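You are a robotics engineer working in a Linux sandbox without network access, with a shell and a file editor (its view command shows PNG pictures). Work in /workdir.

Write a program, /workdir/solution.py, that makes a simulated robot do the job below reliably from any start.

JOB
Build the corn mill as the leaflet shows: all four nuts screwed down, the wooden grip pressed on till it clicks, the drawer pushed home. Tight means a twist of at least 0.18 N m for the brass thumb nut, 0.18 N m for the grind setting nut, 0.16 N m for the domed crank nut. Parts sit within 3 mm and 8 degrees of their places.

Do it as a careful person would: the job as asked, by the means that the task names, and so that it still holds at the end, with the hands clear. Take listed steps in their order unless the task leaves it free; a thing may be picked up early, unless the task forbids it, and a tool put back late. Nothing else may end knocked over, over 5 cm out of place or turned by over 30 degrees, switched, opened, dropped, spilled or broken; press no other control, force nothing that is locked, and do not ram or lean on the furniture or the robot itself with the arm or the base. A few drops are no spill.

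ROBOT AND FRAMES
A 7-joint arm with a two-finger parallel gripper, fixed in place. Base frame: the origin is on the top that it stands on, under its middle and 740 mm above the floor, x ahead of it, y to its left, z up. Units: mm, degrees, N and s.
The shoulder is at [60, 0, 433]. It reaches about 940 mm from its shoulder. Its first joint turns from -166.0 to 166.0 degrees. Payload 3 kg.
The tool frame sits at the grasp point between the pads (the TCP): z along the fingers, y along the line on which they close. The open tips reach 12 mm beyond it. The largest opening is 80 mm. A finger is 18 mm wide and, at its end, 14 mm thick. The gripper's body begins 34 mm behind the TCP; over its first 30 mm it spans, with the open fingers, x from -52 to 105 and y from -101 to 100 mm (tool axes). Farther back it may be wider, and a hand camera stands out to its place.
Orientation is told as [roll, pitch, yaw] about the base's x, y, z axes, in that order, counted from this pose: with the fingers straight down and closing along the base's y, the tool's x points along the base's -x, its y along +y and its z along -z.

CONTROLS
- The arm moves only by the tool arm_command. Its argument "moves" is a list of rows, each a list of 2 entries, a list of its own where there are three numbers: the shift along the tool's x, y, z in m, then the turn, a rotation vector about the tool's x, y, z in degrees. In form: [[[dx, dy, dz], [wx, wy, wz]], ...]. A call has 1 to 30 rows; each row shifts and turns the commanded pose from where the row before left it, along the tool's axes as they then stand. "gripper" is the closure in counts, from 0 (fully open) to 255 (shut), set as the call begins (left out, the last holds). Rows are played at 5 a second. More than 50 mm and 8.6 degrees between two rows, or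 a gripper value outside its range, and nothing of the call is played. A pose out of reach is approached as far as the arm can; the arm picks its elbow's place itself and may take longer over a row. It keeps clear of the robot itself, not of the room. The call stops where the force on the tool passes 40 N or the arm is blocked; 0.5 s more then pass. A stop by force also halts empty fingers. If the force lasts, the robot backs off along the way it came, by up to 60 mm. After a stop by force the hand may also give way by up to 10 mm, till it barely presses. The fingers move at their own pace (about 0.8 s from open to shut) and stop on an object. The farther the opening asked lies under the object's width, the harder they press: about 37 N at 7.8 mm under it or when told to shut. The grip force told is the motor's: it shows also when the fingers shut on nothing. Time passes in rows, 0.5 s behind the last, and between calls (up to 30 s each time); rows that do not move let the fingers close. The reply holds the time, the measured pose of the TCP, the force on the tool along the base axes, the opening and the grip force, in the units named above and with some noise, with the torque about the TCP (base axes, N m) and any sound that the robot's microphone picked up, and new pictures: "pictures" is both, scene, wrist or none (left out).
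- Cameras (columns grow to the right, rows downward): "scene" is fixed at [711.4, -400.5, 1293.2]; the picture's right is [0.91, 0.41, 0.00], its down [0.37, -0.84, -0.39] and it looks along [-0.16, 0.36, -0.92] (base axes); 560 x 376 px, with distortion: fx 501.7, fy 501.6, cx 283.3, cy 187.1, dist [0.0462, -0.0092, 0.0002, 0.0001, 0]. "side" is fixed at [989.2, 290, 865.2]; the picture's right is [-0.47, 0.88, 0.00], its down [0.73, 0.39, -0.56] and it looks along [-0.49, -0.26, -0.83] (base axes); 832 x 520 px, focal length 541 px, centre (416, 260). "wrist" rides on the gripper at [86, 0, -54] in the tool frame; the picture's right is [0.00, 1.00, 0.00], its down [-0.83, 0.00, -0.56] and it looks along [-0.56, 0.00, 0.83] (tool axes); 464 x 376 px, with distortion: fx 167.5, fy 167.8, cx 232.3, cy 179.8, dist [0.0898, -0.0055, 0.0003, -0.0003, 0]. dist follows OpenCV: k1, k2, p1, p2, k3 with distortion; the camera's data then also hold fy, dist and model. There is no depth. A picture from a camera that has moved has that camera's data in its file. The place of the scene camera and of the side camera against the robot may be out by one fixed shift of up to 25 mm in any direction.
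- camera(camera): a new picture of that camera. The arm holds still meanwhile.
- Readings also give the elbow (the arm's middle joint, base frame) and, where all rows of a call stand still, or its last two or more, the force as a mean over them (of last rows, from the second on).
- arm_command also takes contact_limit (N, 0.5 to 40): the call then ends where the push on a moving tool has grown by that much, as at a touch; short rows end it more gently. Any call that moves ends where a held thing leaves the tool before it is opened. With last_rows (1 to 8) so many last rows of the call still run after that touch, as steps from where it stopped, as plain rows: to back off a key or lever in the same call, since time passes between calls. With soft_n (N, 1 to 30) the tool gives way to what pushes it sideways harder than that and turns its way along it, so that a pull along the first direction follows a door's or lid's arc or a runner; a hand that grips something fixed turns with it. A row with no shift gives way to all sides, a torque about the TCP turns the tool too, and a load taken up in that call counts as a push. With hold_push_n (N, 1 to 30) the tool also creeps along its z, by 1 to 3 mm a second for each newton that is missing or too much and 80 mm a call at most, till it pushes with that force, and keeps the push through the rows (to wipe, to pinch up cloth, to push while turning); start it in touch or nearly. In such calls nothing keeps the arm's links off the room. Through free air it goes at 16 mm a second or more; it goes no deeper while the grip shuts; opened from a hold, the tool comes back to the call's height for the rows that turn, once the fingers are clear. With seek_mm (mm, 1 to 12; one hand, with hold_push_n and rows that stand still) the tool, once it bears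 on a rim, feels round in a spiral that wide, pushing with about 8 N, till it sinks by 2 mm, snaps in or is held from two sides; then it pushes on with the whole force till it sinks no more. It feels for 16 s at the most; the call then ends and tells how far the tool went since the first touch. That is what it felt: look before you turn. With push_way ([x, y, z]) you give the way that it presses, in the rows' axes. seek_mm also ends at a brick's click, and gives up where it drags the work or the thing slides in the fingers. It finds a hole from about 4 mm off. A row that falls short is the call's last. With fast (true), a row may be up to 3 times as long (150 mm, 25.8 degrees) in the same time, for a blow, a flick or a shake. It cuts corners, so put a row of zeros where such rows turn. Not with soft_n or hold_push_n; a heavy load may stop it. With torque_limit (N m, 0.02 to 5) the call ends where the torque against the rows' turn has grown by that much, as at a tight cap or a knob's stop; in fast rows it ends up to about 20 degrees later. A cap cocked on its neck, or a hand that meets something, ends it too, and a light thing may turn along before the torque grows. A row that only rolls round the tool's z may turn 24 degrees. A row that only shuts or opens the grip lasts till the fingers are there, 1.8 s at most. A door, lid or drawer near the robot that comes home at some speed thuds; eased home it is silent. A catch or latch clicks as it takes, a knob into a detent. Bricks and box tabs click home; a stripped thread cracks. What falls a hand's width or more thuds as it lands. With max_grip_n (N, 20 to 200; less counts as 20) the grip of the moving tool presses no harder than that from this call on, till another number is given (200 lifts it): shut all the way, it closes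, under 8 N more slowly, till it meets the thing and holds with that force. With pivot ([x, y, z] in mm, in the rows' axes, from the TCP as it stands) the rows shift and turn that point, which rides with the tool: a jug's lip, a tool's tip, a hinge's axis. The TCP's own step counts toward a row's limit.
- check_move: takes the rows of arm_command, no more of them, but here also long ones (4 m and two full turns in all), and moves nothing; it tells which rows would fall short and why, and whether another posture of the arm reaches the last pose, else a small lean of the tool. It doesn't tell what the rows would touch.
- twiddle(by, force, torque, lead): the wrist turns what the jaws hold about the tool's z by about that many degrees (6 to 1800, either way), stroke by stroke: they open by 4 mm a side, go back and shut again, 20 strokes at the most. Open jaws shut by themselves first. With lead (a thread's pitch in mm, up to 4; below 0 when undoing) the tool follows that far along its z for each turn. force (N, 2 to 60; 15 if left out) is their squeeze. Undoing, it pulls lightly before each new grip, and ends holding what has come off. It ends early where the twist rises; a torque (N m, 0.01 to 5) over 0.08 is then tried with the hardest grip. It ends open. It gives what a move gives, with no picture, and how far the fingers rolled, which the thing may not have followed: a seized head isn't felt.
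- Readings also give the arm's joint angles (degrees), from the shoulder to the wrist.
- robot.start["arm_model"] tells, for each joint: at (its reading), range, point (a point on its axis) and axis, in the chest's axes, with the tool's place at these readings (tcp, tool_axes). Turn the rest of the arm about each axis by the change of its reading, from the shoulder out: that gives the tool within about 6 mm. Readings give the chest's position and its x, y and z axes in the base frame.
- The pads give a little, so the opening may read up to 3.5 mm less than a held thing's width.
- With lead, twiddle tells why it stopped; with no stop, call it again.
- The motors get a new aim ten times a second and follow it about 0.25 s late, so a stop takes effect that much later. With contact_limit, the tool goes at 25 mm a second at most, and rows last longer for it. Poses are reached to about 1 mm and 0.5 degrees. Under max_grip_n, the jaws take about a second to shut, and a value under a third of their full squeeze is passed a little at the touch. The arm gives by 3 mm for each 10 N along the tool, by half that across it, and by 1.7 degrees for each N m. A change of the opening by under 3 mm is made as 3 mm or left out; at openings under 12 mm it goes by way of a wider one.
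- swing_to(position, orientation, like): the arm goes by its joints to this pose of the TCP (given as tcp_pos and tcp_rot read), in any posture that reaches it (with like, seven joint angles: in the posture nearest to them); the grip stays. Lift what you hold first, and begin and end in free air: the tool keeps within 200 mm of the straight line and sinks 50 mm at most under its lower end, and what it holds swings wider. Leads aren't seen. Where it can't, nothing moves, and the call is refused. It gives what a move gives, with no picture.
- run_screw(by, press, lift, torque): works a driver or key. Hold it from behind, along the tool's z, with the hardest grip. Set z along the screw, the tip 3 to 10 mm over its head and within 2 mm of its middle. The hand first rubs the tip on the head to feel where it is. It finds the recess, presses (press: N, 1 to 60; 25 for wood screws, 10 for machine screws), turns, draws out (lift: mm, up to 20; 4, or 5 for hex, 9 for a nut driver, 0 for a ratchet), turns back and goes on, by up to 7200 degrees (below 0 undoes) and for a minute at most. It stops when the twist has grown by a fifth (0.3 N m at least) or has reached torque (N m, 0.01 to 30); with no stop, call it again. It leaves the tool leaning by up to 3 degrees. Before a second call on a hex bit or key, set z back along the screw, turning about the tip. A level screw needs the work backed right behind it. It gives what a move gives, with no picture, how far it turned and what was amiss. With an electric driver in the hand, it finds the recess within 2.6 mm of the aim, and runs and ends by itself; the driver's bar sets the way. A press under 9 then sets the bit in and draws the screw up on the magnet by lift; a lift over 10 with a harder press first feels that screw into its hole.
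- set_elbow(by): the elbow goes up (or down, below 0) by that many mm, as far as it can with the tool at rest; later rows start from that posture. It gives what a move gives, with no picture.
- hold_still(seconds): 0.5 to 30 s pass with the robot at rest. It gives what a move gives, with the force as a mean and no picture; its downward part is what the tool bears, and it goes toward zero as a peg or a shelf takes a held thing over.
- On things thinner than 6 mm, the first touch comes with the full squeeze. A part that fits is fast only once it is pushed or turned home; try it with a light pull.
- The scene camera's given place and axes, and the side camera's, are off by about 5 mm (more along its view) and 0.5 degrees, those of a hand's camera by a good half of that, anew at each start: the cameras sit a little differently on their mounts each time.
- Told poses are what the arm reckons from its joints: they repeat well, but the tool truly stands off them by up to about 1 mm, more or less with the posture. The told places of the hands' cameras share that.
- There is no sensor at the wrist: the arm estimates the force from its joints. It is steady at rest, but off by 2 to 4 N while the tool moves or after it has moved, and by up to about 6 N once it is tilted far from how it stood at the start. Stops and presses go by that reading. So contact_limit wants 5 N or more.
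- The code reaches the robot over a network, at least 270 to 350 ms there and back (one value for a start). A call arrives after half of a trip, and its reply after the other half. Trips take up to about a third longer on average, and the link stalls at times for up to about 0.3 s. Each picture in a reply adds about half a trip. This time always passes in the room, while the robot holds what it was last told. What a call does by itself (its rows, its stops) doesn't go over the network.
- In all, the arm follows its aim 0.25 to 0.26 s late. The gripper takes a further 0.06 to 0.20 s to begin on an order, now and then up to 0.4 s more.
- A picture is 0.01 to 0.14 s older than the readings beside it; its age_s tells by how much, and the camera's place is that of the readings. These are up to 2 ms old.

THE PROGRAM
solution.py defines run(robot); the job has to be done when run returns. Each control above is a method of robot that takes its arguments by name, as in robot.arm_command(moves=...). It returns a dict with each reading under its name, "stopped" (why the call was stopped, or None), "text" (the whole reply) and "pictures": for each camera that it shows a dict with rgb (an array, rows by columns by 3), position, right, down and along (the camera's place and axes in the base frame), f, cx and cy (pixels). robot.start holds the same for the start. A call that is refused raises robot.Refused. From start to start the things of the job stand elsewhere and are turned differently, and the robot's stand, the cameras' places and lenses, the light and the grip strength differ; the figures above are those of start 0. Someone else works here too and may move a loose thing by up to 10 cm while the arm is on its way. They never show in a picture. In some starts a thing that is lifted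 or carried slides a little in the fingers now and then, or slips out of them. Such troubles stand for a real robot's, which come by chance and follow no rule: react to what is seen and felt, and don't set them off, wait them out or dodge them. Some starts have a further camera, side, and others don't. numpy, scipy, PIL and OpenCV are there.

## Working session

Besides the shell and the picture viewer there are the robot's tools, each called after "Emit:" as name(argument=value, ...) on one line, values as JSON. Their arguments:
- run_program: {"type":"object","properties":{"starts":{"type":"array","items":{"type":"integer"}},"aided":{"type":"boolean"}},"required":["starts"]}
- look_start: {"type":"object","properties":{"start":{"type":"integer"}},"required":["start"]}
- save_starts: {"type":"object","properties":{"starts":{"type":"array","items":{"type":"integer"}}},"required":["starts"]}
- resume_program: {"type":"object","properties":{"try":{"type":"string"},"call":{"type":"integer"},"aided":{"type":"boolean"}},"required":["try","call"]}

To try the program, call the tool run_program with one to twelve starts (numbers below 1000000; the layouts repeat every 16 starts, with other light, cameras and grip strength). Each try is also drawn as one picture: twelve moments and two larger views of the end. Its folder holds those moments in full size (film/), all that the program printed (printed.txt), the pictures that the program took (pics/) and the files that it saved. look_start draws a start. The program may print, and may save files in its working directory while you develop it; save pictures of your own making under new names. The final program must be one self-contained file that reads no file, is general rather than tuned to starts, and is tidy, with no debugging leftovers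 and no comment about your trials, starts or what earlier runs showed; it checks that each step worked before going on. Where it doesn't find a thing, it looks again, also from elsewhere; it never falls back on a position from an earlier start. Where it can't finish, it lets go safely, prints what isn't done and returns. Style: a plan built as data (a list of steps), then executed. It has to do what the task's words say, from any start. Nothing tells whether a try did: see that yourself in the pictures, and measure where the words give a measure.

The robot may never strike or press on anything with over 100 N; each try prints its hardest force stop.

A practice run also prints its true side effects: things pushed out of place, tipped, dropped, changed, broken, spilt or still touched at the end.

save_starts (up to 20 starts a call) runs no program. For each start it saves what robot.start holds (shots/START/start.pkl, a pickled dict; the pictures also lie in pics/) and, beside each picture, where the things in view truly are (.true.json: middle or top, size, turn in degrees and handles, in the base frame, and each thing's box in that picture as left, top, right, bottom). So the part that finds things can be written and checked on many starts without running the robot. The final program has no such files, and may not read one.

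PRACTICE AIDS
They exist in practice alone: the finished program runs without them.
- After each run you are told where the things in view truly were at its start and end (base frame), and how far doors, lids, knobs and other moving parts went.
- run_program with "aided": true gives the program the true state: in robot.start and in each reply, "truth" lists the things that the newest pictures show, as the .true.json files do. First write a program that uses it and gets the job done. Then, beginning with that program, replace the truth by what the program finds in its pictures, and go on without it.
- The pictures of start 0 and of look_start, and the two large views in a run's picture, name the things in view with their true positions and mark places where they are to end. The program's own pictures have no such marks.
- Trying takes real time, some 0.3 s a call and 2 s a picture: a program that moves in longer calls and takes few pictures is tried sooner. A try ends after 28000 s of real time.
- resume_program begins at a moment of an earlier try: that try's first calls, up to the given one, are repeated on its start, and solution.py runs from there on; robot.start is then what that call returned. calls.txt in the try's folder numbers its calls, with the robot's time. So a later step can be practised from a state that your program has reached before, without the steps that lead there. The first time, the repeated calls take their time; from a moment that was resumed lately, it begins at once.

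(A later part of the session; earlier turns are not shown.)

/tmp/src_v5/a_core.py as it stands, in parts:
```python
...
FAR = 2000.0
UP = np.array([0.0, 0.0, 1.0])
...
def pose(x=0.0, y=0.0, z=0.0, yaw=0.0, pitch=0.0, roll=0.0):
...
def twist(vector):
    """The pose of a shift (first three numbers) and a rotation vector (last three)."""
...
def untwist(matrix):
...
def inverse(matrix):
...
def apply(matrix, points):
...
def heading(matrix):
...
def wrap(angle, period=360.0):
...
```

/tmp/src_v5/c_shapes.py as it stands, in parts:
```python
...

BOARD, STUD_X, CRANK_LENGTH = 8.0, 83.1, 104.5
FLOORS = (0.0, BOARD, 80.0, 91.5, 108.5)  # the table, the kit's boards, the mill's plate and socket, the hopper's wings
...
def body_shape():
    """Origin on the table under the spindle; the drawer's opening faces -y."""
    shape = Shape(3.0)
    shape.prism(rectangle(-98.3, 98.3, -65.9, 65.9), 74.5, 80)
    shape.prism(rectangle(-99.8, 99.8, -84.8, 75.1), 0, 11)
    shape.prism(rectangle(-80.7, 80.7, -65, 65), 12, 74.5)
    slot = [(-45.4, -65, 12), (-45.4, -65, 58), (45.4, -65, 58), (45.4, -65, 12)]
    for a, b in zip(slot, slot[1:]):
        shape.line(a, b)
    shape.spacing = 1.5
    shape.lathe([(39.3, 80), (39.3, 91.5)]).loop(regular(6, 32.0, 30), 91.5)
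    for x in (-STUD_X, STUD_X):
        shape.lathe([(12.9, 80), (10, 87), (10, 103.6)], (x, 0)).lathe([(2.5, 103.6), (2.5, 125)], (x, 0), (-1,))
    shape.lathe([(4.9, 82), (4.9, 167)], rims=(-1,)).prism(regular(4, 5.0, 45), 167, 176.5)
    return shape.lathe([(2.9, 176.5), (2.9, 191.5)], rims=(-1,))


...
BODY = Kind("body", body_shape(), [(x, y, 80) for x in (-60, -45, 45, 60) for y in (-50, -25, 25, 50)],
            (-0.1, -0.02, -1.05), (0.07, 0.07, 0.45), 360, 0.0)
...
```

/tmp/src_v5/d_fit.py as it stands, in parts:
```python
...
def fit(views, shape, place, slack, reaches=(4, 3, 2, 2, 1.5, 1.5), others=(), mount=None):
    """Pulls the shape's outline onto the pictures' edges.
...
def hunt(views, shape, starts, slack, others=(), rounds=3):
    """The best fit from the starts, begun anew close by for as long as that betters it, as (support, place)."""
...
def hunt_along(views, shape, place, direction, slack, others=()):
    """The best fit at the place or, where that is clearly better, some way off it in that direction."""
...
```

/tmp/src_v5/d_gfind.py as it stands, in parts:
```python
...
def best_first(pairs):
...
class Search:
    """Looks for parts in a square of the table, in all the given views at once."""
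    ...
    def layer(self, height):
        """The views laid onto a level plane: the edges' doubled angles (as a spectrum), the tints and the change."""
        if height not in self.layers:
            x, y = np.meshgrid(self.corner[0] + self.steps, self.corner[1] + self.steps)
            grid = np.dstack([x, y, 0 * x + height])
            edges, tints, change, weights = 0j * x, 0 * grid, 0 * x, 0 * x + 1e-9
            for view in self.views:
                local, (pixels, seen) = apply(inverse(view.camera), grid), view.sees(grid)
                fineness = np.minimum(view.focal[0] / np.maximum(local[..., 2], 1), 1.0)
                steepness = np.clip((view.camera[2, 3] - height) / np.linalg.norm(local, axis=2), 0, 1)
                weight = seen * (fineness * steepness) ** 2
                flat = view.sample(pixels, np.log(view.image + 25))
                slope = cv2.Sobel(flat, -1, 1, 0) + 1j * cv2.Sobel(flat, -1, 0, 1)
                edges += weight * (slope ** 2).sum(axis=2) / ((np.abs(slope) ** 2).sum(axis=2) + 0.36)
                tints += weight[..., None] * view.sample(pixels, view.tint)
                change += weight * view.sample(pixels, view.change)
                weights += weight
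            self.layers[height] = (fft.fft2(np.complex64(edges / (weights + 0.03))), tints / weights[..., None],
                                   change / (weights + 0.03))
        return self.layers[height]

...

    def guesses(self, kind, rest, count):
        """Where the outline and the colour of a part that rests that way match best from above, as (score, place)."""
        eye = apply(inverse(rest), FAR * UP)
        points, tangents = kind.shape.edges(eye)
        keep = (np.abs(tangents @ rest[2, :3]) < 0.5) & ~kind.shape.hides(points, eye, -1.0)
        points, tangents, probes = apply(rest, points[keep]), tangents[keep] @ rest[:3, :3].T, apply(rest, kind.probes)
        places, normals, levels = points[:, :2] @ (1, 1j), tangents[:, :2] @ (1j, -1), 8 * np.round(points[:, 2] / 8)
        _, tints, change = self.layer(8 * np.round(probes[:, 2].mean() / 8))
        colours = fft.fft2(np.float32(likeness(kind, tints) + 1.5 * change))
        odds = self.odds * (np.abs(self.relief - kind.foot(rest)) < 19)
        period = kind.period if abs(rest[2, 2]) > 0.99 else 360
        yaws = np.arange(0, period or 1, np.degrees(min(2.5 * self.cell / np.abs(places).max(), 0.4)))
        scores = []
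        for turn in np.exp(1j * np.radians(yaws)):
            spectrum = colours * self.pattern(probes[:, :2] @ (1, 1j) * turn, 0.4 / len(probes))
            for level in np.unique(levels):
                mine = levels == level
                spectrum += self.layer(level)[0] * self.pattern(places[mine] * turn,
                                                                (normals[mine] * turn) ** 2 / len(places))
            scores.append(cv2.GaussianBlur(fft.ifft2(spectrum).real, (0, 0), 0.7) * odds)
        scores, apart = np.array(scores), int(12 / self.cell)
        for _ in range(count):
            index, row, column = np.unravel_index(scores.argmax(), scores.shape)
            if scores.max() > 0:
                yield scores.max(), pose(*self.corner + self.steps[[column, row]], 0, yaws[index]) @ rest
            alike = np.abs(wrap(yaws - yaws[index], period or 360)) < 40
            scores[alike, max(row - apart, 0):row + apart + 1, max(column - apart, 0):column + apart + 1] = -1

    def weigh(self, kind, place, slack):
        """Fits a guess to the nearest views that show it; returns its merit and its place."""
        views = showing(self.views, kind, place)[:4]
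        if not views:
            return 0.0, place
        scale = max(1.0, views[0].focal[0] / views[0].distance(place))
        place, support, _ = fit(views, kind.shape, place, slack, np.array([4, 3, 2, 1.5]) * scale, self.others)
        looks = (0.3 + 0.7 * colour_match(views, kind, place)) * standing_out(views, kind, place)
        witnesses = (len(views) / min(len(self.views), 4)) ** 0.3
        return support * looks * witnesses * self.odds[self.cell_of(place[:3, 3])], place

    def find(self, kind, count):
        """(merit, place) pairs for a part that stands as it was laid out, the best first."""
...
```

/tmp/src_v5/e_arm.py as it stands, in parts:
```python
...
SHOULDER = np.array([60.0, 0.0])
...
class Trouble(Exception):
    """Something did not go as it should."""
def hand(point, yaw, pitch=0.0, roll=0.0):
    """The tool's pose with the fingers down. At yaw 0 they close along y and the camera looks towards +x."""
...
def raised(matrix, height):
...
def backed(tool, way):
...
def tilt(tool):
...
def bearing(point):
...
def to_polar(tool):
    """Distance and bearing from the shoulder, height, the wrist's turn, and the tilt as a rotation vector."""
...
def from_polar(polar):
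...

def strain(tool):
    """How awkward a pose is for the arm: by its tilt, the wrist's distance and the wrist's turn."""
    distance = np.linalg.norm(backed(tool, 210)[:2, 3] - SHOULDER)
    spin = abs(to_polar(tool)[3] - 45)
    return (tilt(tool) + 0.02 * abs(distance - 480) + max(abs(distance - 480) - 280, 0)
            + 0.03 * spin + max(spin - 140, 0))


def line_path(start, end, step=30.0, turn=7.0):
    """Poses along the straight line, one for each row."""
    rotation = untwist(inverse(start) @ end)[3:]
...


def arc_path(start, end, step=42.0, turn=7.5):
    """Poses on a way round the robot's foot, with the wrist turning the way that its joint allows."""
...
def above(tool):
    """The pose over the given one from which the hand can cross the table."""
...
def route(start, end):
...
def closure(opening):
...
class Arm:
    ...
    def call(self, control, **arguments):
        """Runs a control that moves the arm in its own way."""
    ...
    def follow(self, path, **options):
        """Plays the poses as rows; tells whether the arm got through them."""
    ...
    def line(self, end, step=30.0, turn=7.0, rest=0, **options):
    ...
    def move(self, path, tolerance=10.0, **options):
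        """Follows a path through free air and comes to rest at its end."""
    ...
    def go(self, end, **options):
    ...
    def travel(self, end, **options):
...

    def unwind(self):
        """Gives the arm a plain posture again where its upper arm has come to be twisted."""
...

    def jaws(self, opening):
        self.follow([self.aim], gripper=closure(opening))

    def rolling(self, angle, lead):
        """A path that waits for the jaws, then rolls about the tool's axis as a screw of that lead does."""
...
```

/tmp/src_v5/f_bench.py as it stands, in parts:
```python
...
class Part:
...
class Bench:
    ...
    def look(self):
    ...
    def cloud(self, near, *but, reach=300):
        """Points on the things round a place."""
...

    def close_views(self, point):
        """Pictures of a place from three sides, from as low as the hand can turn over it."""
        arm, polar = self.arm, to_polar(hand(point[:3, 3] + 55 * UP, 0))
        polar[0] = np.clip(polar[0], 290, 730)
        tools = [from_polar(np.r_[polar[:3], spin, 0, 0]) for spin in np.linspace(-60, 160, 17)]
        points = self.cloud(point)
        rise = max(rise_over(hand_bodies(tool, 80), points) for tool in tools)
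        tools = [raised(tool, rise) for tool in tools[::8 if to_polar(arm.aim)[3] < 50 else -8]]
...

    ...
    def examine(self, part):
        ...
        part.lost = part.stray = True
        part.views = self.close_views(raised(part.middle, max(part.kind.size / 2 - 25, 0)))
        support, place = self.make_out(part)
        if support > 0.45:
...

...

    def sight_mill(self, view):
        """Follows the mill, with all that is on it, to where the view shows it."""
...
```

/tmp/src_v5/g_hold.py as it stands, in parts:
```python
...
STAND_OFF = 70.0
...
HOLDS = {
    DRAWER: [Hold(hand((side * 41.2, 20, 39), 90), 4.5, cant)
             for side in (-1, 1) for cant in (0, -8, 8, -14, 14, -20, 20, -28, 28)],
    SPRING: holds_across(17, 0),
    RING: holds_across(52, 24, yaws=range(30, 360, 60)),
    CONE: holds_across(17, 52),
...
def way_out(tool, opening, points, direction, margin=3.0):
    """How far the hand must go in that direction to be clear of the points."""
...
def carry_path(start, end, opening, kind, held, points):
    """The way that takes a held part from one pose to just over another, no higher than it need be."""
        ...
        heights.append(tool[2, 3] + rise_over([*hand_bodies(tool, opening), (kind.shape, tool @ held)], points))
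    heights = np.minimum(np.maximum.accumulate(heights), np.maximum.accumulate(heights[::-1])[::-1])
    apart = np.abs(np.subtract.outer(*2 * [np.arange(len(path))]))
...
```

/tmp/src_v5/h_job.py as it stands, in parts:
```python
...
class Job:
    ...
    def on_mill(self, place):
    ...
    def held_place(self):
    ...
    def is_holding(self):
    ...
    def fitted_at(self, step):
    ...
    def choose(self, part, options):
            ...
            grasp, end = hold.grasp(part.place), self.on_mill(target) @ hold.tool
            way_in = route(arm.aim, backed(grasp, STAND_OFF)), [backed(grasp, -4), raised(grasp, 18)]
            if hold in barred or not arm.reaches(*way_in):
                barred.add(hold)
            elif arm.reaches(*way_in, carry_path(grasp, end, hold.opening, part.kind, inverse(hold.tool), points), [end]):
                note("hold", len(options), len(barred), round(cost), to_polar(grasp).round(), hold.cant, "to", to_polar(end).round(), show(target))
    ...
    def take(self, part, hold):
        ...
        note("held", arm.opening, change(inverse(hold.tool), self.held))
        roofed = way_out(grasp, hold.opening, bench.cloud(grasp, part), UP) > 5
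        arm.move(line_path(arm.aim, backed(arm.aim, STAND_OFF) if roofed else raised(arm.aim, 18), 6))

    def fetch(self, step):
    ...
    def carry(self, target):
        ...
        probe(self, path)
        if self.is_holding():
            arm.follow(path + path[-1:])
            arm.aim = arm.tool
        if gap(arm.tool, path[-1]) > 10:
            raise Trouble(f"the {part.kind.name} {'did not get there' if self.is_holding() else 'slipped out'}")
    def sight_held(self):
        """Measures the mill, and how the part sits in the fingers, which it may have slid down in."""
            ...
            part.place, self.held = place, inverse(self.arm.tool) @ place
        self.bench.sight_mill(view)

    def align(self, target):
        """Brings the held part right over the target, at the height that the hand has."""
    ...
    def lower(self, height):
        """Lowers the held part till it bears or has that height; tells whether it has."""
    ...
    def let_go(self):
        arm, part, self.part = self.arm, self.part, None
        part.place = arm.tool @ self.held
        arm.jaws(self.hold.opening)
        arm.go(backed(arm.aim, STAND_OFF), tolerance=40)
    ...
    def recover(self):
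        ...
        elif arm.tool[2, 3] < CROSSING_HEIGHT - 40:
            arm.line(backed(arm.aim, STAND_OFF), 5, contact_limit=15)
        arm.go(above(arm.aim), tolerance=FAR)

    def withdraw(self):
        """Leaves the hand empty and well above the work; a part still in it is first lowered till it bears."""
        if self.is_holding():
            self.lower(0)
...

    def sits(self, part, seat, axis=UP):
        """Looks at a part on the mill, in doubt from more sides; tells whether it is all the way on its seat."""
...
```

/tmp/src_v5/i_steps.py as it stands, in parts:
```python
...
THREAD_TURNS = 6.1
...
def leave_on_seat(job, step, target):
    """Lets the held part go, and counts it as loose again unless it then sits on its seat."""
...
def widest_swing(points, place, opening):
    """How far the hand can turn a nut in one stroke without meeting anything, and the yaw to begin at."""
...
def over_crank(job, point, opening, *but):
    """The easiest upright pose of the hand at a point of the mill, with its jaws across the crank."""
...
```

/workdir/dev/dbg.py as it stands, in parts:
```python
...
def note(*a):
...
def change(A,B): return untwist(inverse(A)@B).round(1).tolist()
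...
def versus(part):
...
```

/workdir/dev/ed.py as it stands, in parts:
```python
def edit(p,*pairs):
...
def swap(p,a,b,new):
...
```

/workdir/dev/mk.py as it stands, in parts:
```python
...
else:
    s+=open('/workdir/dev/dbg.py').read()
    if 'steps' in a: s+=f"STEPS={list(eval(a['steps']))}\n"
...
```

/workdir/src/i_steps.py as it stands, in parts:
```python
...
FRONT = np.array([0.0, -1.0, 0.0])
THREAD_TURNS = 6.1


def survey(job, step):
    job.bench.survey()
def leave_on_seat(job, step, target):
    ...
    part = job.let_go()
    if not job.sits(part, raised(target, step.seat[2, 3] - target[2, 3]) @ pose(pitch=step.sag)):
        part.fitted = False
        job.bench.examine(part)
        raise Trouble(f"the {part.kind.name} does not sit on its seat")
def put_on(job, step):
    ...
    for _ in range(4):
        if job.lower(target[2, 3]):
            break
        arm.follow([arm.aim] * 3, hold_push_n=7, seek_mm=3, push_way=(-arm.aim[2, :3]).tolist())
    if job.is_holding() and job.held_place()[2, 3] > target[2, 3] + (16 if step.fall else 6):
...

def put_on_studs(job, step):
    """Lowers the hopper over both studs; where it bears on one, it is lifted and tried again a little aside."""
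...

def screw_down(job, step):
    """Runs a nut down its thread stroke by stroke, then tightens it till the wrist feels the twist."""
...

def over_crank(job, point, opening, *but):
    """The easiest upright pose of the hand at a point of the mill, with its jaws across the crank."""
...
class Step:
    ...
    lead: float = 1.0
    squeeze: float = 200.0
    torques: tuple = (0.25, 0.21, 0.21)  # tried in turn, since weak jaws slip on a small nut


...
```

```bash
cd /workdir; cat > /tmp/e1.py <<'E'
import sys; sys.path.insert(0,'/workdir/dev')
from ed import *
# 1 search memory
edit('src/d_gfind.py',
("""            self.layers[height] = (fft.fft2(np.complex64(edges / (weights + 0.03))), tints / weights[..., None],
                                   change / (weights + 0.03))
""","""            self.layers[height] = (fft.fft2(np.complex64(edges / (weights + 0.03))),
                                   np.float32(tints / weights[..., None]), np.float32(change / (weights + 0.03)))
"""),
("""        scores = []
        for turn in np.exp(1j * np.radians(yaws)):
""","""        peaks, kept = [], []
        for yaw, turn in zip(yaws, np.exp(1j * np.radians(yaws))):
"""))
swap('src/d_gfind.py',"            scores.append(cv2.GaussianBlur(fft.ifft2","    def weigh(",
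'''            scores = cv2.GaussianBlur(fft.ifft2(spectrum).real, (0, 0), 0.7) * odds
            peaks += [(score, (spot, yaw)) for score, spot in self.peaks(scores, count)]
        for score, (spot, yaw) in best_first(peaks):
            if len(kept) < count and all(np.abs(spot - other).max() > 12 or abs(wrap(yaw - turn, period or 360)) >= 40
                                         for other, turn in kept):
                kept.append((spot, yaw))
                yield score, pose(*spot, 0, yaw) @ rest

''')
edit('src/d_gfind.py',("    def guesses(self, kind, rest, count):",
'''    def peaks(self, scores, count):
        rows, columns = np.nonzero((scores == cv2.dilate(scores, np.ones((5, 5)))) & (scores > 0))
        best = np.argsort(-scores[rows, columns])[:count]
        return zip(scores[rows, columns][best], self.corner + self.steps[np.c_[columns, rows][best]])

    def guesses(self, kind, rest, count):'''))
# 3 arm
swap('src/e_arm.py',"def strain(tool):","def line_path(",
'''def strain(tool):
    """How awkward a pose is for the arm: by its tilt, and by how far the wrist is out, turned and folded."""
    radius, _, height, spin, _, lean_in = to_polar(tool)
    distance, spin = abs(np.linalg.norm(backed(tool, 210)[:2, 3] - SHOULDER) - 480), abs(spin - 45)
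    fold = 0.19 * (300 - radius) - 1.85 * lean_in - 0.2 * height + 13
    return tilt(tool) + 0.02 * distance + max(distance - 280, 0) + 0.03 * spin + max(spin - 140, 0) + 3 * max(fold, 0)


''')
swap('src/e_arm.py',"    def unwind(self):","    def jaws(",
'''    def unwind(self, anyway=False):
        """Gives the arm a plain posture again where its upper arm or its forearm has come to be twisted."""
        if anyway or (np.abs(self.reply["joint angles"])[[2, 4]] > (60, 90)).any():
            azimuth = bearing(self.aim[:3, 3])
            plain = from_polar([540, azimuth, 380, 45, 0, 0])
            self.go(above(self.aim), tolerance=FAR)
            self.move(arc_path(self.aim, plain), tolerance=FAR)
            if self.tool[2, 3] < 170:
                raise Trouble("the arm cannot come up")
            self.call("set_elbow", by=120)
            self.call("swing_to", position=plain[:3, 3].tolist(), orientation=[0, 0, azimuth + 45],
                      like=[azimuth, 0, 0, 125, 0, 35, -45])

''')
# bench
swap('src/f_bench.py',"    def sight_mill(self, view):",None,
'''    def sight_mill(self, view, turn=1.0):
        """Follows the mill, with all that is on it, to where the view shows it; a small change counts by half."""
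        others, was = self.others(self.mill), self.mill.place
        place, support, _ = fit([view], BODY.shape, was, BODY.slack(2, turn=turn), others=others)
        note("sight mill", round(support, 2), change(was, place), versus(Part(BODY, place)))
        if support < 0.3:
            guesses = [guess for merit, guess in Search([view], was[:2, 3], 250, 3.0).find(BODY, 4) if merit > 0.13]
            starts = [pose(*guess[:2, 3], 0, heading(was) + wrap(heading(guess) - heading(was), 180))
                      for guess in guesses[:1]]
            if starts and np.abs(untwist(inverse(was) @ starts[0])).max() > (0 if turn else 8):
                support, place = hunt([view], BODY.shape, starts, BODY.slack(4, turn=2), others)
                note("mill anew", round(support, 2), change(was, place), versus(Part(BODY, place)))
        if support >= 0.3:
            step = untwist(inverse(was) @ place)
            shift = was @ twist(step * (0.5 if np.linalg.norm(step * (1, 1, 0, 0, 0, 2)) < 4.5 else 1)) @ inverse(was)
            for part in self.parts:
                if part.fitted:
                    part.place = shift @ part.place

    def look_over(self, place):
        """Looks down at a place on the mill with the hand empty, and measures the mill anew."""
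        arm = self.arm
        yaw = bearing(place[:3, 3]) + to_polar(arm.aim)[3]
        arm.travel(hand([*place[:2, 3], 245], yaw) @ pose(x=70), tolerance=60, gripper=0)
        view = self.look()
        self.sight_mill(view)
        return view
''')
edit('src/f_bench.py',
('''    def close_views(self, point):
        """Pictures of a place from three sides, from as low as the hand can turn over it."""
        arm, polar = self.arm, to_polar(hand(point[:3, 3] + 55 * UP, 0))
''','''    def close_views(self, part):
        """Pictures of a part from three sides, from as low as the hand can turn over it however it lies."""
        arm, polar = self.arm, to_polar(hand(part.middle[:3, 3] + max(part.kind.size / 2 + 30, 55) * UP, 0))
'''),
("        points = self.cloud(point)\n","        points = self.cloud(part.middle)\n"),
("self.close_views(raised(part.middle, max(part.kind.size / 2 - 25, 0)))","self.close_views(part)"))
edit('src/g_hold.py',
("""    heights = np.minimum(np.maximum.accumulate(heights), np.max""","""    heights[0] = max(heights[0], start[2, 3])
    heights = np.minimum(np.maximum.accumulate(heights), np.max"""))
edit('src/h_job.py',
("""            way_in = route(arm.aim, backed(grasp, STAND_OFF)), [backed(grasp, -4), raised(grasp, 18)]
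""","""            near = backed(grasp, STAND_OFF)
            way_in = route(arm.aim, near), [backed(grasp, -4), raised(grasp, 18), near]
"""),
("carry_path(grasp, end, hold.opening,","carry_path(near, end, hold.opening,"),
("""        roofed = way_out(grasp, hold.opening, bench.cloud(grasp, part), UP) > 5
        arm.move(line_path(arm.aim, backed(arm.aim, STAND_OFF) if roofed else raised(arm.aim, 18), 6))
""","""        if way_out(grasp, hold.opening, bench.cloud(grasp, part), UP) < 5:
            arm.line(raised(arm.aim, 18), 6, rest=1)
        arm.move(line_path(arm.aim, backed(grasp, STAND_OFF), 15), tolerance=30)
"""),
("""        if self.is_holding():
            arm.follow(path + path[-1:])
            arm.aim = arm.tool
""","""        if self.is_holding() and not arm.follow(path + path[-1:]) and not arm.reply["stopped"]:
            arm.unwind(anyway=True)
            arm.travel(path[-1])
        arm.aim = arm.tool
"""),
("        self.bench.sight_mill(view)\n\n    def align","        self.bench.sight_mill(view, turn=0)\n\n    def align"),
("""        part.place = arm.tool @ self.held
        arm.jaws(self.hold.opening)""","""        part.place, part.views = arm.tool @ self.held, []
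        arm.jaws(self.hold.opening)"""),
("""            arm.line(backed(arm.aim, STAND_OFF), 5, contact_limit=15)
        arm.go(above(arm.aim), tolerance=FAR)
""","""            arm.line(backed(arm.aim, STAND_OFF), 5, contact_limit=15)
        arm.go(above(arm.aim), tolerance=FAR)
        arm.unwind()
        if self.bench.mill:
            self.bench.look_over(self.bench.mill.place)
"""))
swap('src/h_job.py',"    def sits(self",None,
'''    def sits(self, part, seat, axis=UP, least=0.33):
        """Looks at a part on the mill, in doubt from more sides; tells whether it is all the way on its seat."""
        bench = self.bench
        part.place = self.on_mill(seat)
        views = [bench.look_over(part.place)]
        part.place = self.on_mill(seat)
        slack = np.r_[0.5 + 1.5 * np.abs(axis @ seat[:3, :3]), 1, 1, 1 if part.kind.period else 0]
        for needed in (0.45, least):
            support, place = hunt_along(views, part.kind.shape, part.place, bench.mill.place[:3, :3] @ axis, slack,
                                        bench.others(part))
            off = untwist(inverse(part.place) @ place)
            note("seat", part.kind.name, round(support, 2), off.round(1), versus(part))
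            if support > needed and np.linalg.norm(off[:3]) < 3 and np.linalg.norm(off[3:]) < 7:
                return True
            if len(views) == 1:
                views += bench.close_views(part)
        return False
''')
edit('src/i_steps.py',
("""    if not job.sits(part, raised(target, step.seat[2, 3] - target[2, 3]) @ pose(pitch=step.sag)):
        part.fitted = False
""","""    part.fitted = job.sits(part, raised(target, step.seat[2, 3] - target[2, 3]) @ pose(pitch=step.sag))
    if not part.fitted:
"""),
("""        if job.lower(target[2, 3]):
            return leave_on_seat(job, step, target)
""","""        if job.lower(target[2, 3]) and (not job.is_holding() or is_over_both_studs(job)):
            return leave_on_seat(job, step, target)
"""),
('''def put_on_studs(job, step):''','''def is_over_both_studs(job):
    job.sight_held()
    holes = apply(job.held_place(), [(-STUD_X, 0, 0), (STUD_X, 0, 0)])
    note("holes", holes.round(1))
    return holes[:, 2].max() < STUD_TOP - 2.5


def put_on_studs(job, step):'''),
("""    squeeze: float = 200.0
    torques: tuple = (0.25, 0.21, 0.21)  # tried in turn, since weak jaws slip on a small nut
""","""    squeeze: float = 30.0  # the grip with which the jaws slip on a nut before its thread comes to harm
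"""))
edit('src/c_shapes.py',("BOARD, STUD_X, CRANK_LENGTH = 8.0, 83.1, 104.5","BOARD, STUD_X, STUD_TOP, CRANK_LENGTH = 8.0, 83.1, 125.0, 104.5"),("(2.5, 125)]","(2.5, STUD_TOP)]"))
swap('src/i_steps.py',"def screw_down(job, step):","def over_crank(",
'''def stroke(arm, start, swing, opening, step):
    """Turns the nut between the jaws and goes back; returns the angle, and whether the nut seemed to resist."""
    resisted = not arm.follow(arm.rolling(swing, step.lead), gripper=255, torque_limit=0.25, max_grip_n=step.squeeze)
    angle = wrap(heading(inverse(start) @ arm.tool) - 90) + 90
    back = arm.rolling(-angle, step.lead)
    arm.follow(back + line_path(back[-1], start), gripper=closure(opening), max_grip_n=200)
    return angle, resisted


def tighten(arm, start, opening, step):
    """Tells whether the nut between the jaws stands the proof torque, and gives it a last nip if it does."""
    arm.go(start @ pose(yaw=5))
    tight = "rose to the torque" in arm.call("twiddle", by=28, force=60, torque=PROOF_TORQUE)["text"]
    arm.go(start @ pose(yaw=heading(inverse(start) @ arm.tool) % FLAT_ANGLE * tight), gripper=closure(opening))
    if tight:
        arm.follow([arm.aim, *line_path(arm.aim, arm.aim @ pose(yaw=10), turn=3)], gripper=255, max_grip_n=step.squeeze)
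        arm.follow([arm.aim], gripper=closure(opening), max_grip_n=200)
    return tight


def screw_down(job, step):
    """Runs a nut down its thread stroke by stroke, and tightens it."""
    arm, part = job.arm, job.fitted_at(step)
    opening, middle = round(HOLDS[step.kind][0].width + 9), raised(step.seat, 15.5)
    swing, yaw = widest_swing(job.bench.cloud(part.place, part), job.on_mill(middle), opening)
    note("swing", round(yaw - heading(job.bench.mill.place)) % 360, swing)
    if swing < 25:
        raise Trouble(f"the hand has no room to turn the {part.kind.name}")
    start = hand(job.on_mill(middle)[:3, 3], yaw)
    arm.travel(backed(start, 30), gripper=closure(opening))
    if not arm.line(start, 4, contact_limit=8):
        raise Trouble(f"the fingers met something on the way to the {part.kind.name}")
    turns, balks, tight = 0.0, 0, False
    while not tight and turns < THREAD_TURNS + 1.5:
        angle, resisted = stroke(arm, start, swing, opening, step)
        turns, balks = turns + max(angle, 20) / 360, (balks + 1) * resisted
        tight = (balks > 2 or turns + balks / 2 > THREAD_TURNS + 0.3) and tighten(arm, start, opening, step)
    note("run down after", round(turns, 1))
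    arm.go(backed(arm.aim, 50))
    if not (job.sits(part, step.seat, least=0.25) and tight):
        raise Trouble(f"the {part.kind.name} is not {'down' if tight else 'tight'}")


''')
edit('src/i_steps.py',("THREAD_TURNS = 6.1\n","THREAD_TURNS = 6.1\nFLAT_ANGLE = 30.0  # the nuts have twelve flats\nPROOF_TORQUE = 0.22\n"))
E
python3 /tmp/e1.py && python3 dev/mk.py && /usr/bin/time -v python3 dev/t7.py 020_start96 020_start99 010_start3 010_start10 2>&1 | grep -E 'start|Maximum res|Error|line'
```

```text
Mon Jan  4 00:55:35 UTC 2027
1881 lines
bash: line 394: /usr/bin/time: No such file or directory
```

```bash
cd /workdir; echo 'import resource; print("maxrss MB",resource.getrusage(resource.RUSAGE_SELF).ru_maxrss//1024)' >> dev/t7.py; python3 dev/t7.py 020_start96 020_start99 020_start106 020_start111 010_start3 010_start10 010_start1 2>&1 | tail -12
```

```text
020_start96 11 11s ['hopper 0.42 TRUE[-2.0,-0.1,0.0] y-0', 'drawer 0.49 TRUE[-1.6,-1.0,0.0] y-0', 'crank 0.35 TRUE[-0.8,0.2,0.0] y-0', 'thumb nut 0.37 TRUE[-0.7,0.3,0.0]', 'domed nut 0.42 TRUE[-1.7,-0.2,0.0]']
020_start99 11 11s ['hopper 0.48 TRUE[-0.4,-0.9,0.0] y-0', 'crank 0.39 TRUE[0.6,1.2,0.0] y1', 'ring burr 0.49 TRUE[0.1,-0.3,0.0] y-0', 'thumb nut 0.42 TRUE[0.1,-0.3,0.0]', 'domed nut 0.49 TRUE[-0.2,-0.3,0.0]']
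020_start106 11 12s ['hopper 0.43 TRUE[1.4,0.2,0.0] y0', 'drawer 0.45 TRUE[0.0,0.9,0.0] y0', 'crank 0.35 TRUE[-0.2,0.5,0.0] y1', 'ring burr 0.41 TRUE[0.1,0.7,0.0] y0', 'wooden grip 0.5 TRUE[1.9,-2.8,0.0]', 'spring 0.47 TRUE[-0.3,-0.2,0.0]', 'domed nut 0.39 TRUE[0.5,-0.3,0.0]', 'thumb nut 0.29 TRUE[-0.0,-2.1,0.0]']
020_start111 11 11s ['hopper 0.47 TRUE[-0.3,1.3,0.0] y0', 'crank 0.3 TRUE[-1.9,-0.6,0.0] y0', 'ring burr 0.49 TRUE[-1.1,0.0,0.0] y-0', 'wooden grip 0.46 TRUE[0.1,-2.0,0.0]', 'thumb nut 0.49 TRUE[-1.4,-1.5,0.0]', 'domed nut 0.47 TRUE[-1.9,0.4,0.0]']
Traceback (most recent call last):
  File "/workdir/dev/t7.py", line 6, in <module>
    B,b.mount=pickle.load(open('cal010.pkl','rb'))[s]; V=[v.correct(b.mount) for v in views_of(run) if v.tag in('far','cal','near')]
                          ~~~~^^^^^^^^^^^^^^^^^^^
FileNotFoundError: [Errno 2] No such file or directory: 'cal010.pkl'
```

```bash
cd /workdir/dev; python3 t7.py 010_start3 010_start10 010_start1 2>&1 | tail -12 | cut -c1-300; cd ..
python3 dev/mk.py
```

```text
010_start3 11 12s ['hopper 0.41 TRUE[-0.8,0.1,0.0] y-0', 'drawer 0.47 TRUE[-0.6,-0.5,0.0] y-0', 'ring burr 0.39 TRUE[-0.4,0.3,0.0] y-1', 'thumb nut 0.47 TRUE[0.2,0.2,0.0]', 'thumb nut 0.36 TRUE[0.5,0.6,0.0]', 'domed nut 0.35 TRUE[0.9,1.0,0.0]', 'crank 0.27 TRUE[1.0,1.7,0.0] y1']
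010_start10 11 10s ['hopper 0.42 TRUE[0.2,-0.5,0.0] y0', 'drawer 0.48 TRUE[-1.0,-0.1,0.0] y0', 'crank 0.4 TRUE[-0.2,0.9,0.0] y0', 'ring burr 0.46 TRUE[-1.1,-0.0,0.0] y0', 'thumb nut 0.34 TRUE[-0.7,0.8,0.0]']
010_start1 11 10s ['hopper 0.36 TRUE[-2.1,0.1,0.0] y-0', 'drawer 0.41 TRUE[-0.9,-0.1,0.0] y-0', 'crank 0.32 TRUE[-1.1,0.7,0.0] y-0', 'ring burr 0.48 TRUE[-0.7,-1.0,0.0] y-1', 'grind nut 0.47 TRUE[-1.4,0.6,0.0]', 'thumb nut 0.38 TRUE[-0.8,0.6,0.0]', 'thumb nut 0.31 TRUE[-1.2,0.5,0.0]', 'spring 0.45 T
maxrss MB 303
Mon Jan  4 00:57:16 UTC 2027
1881 lines
```

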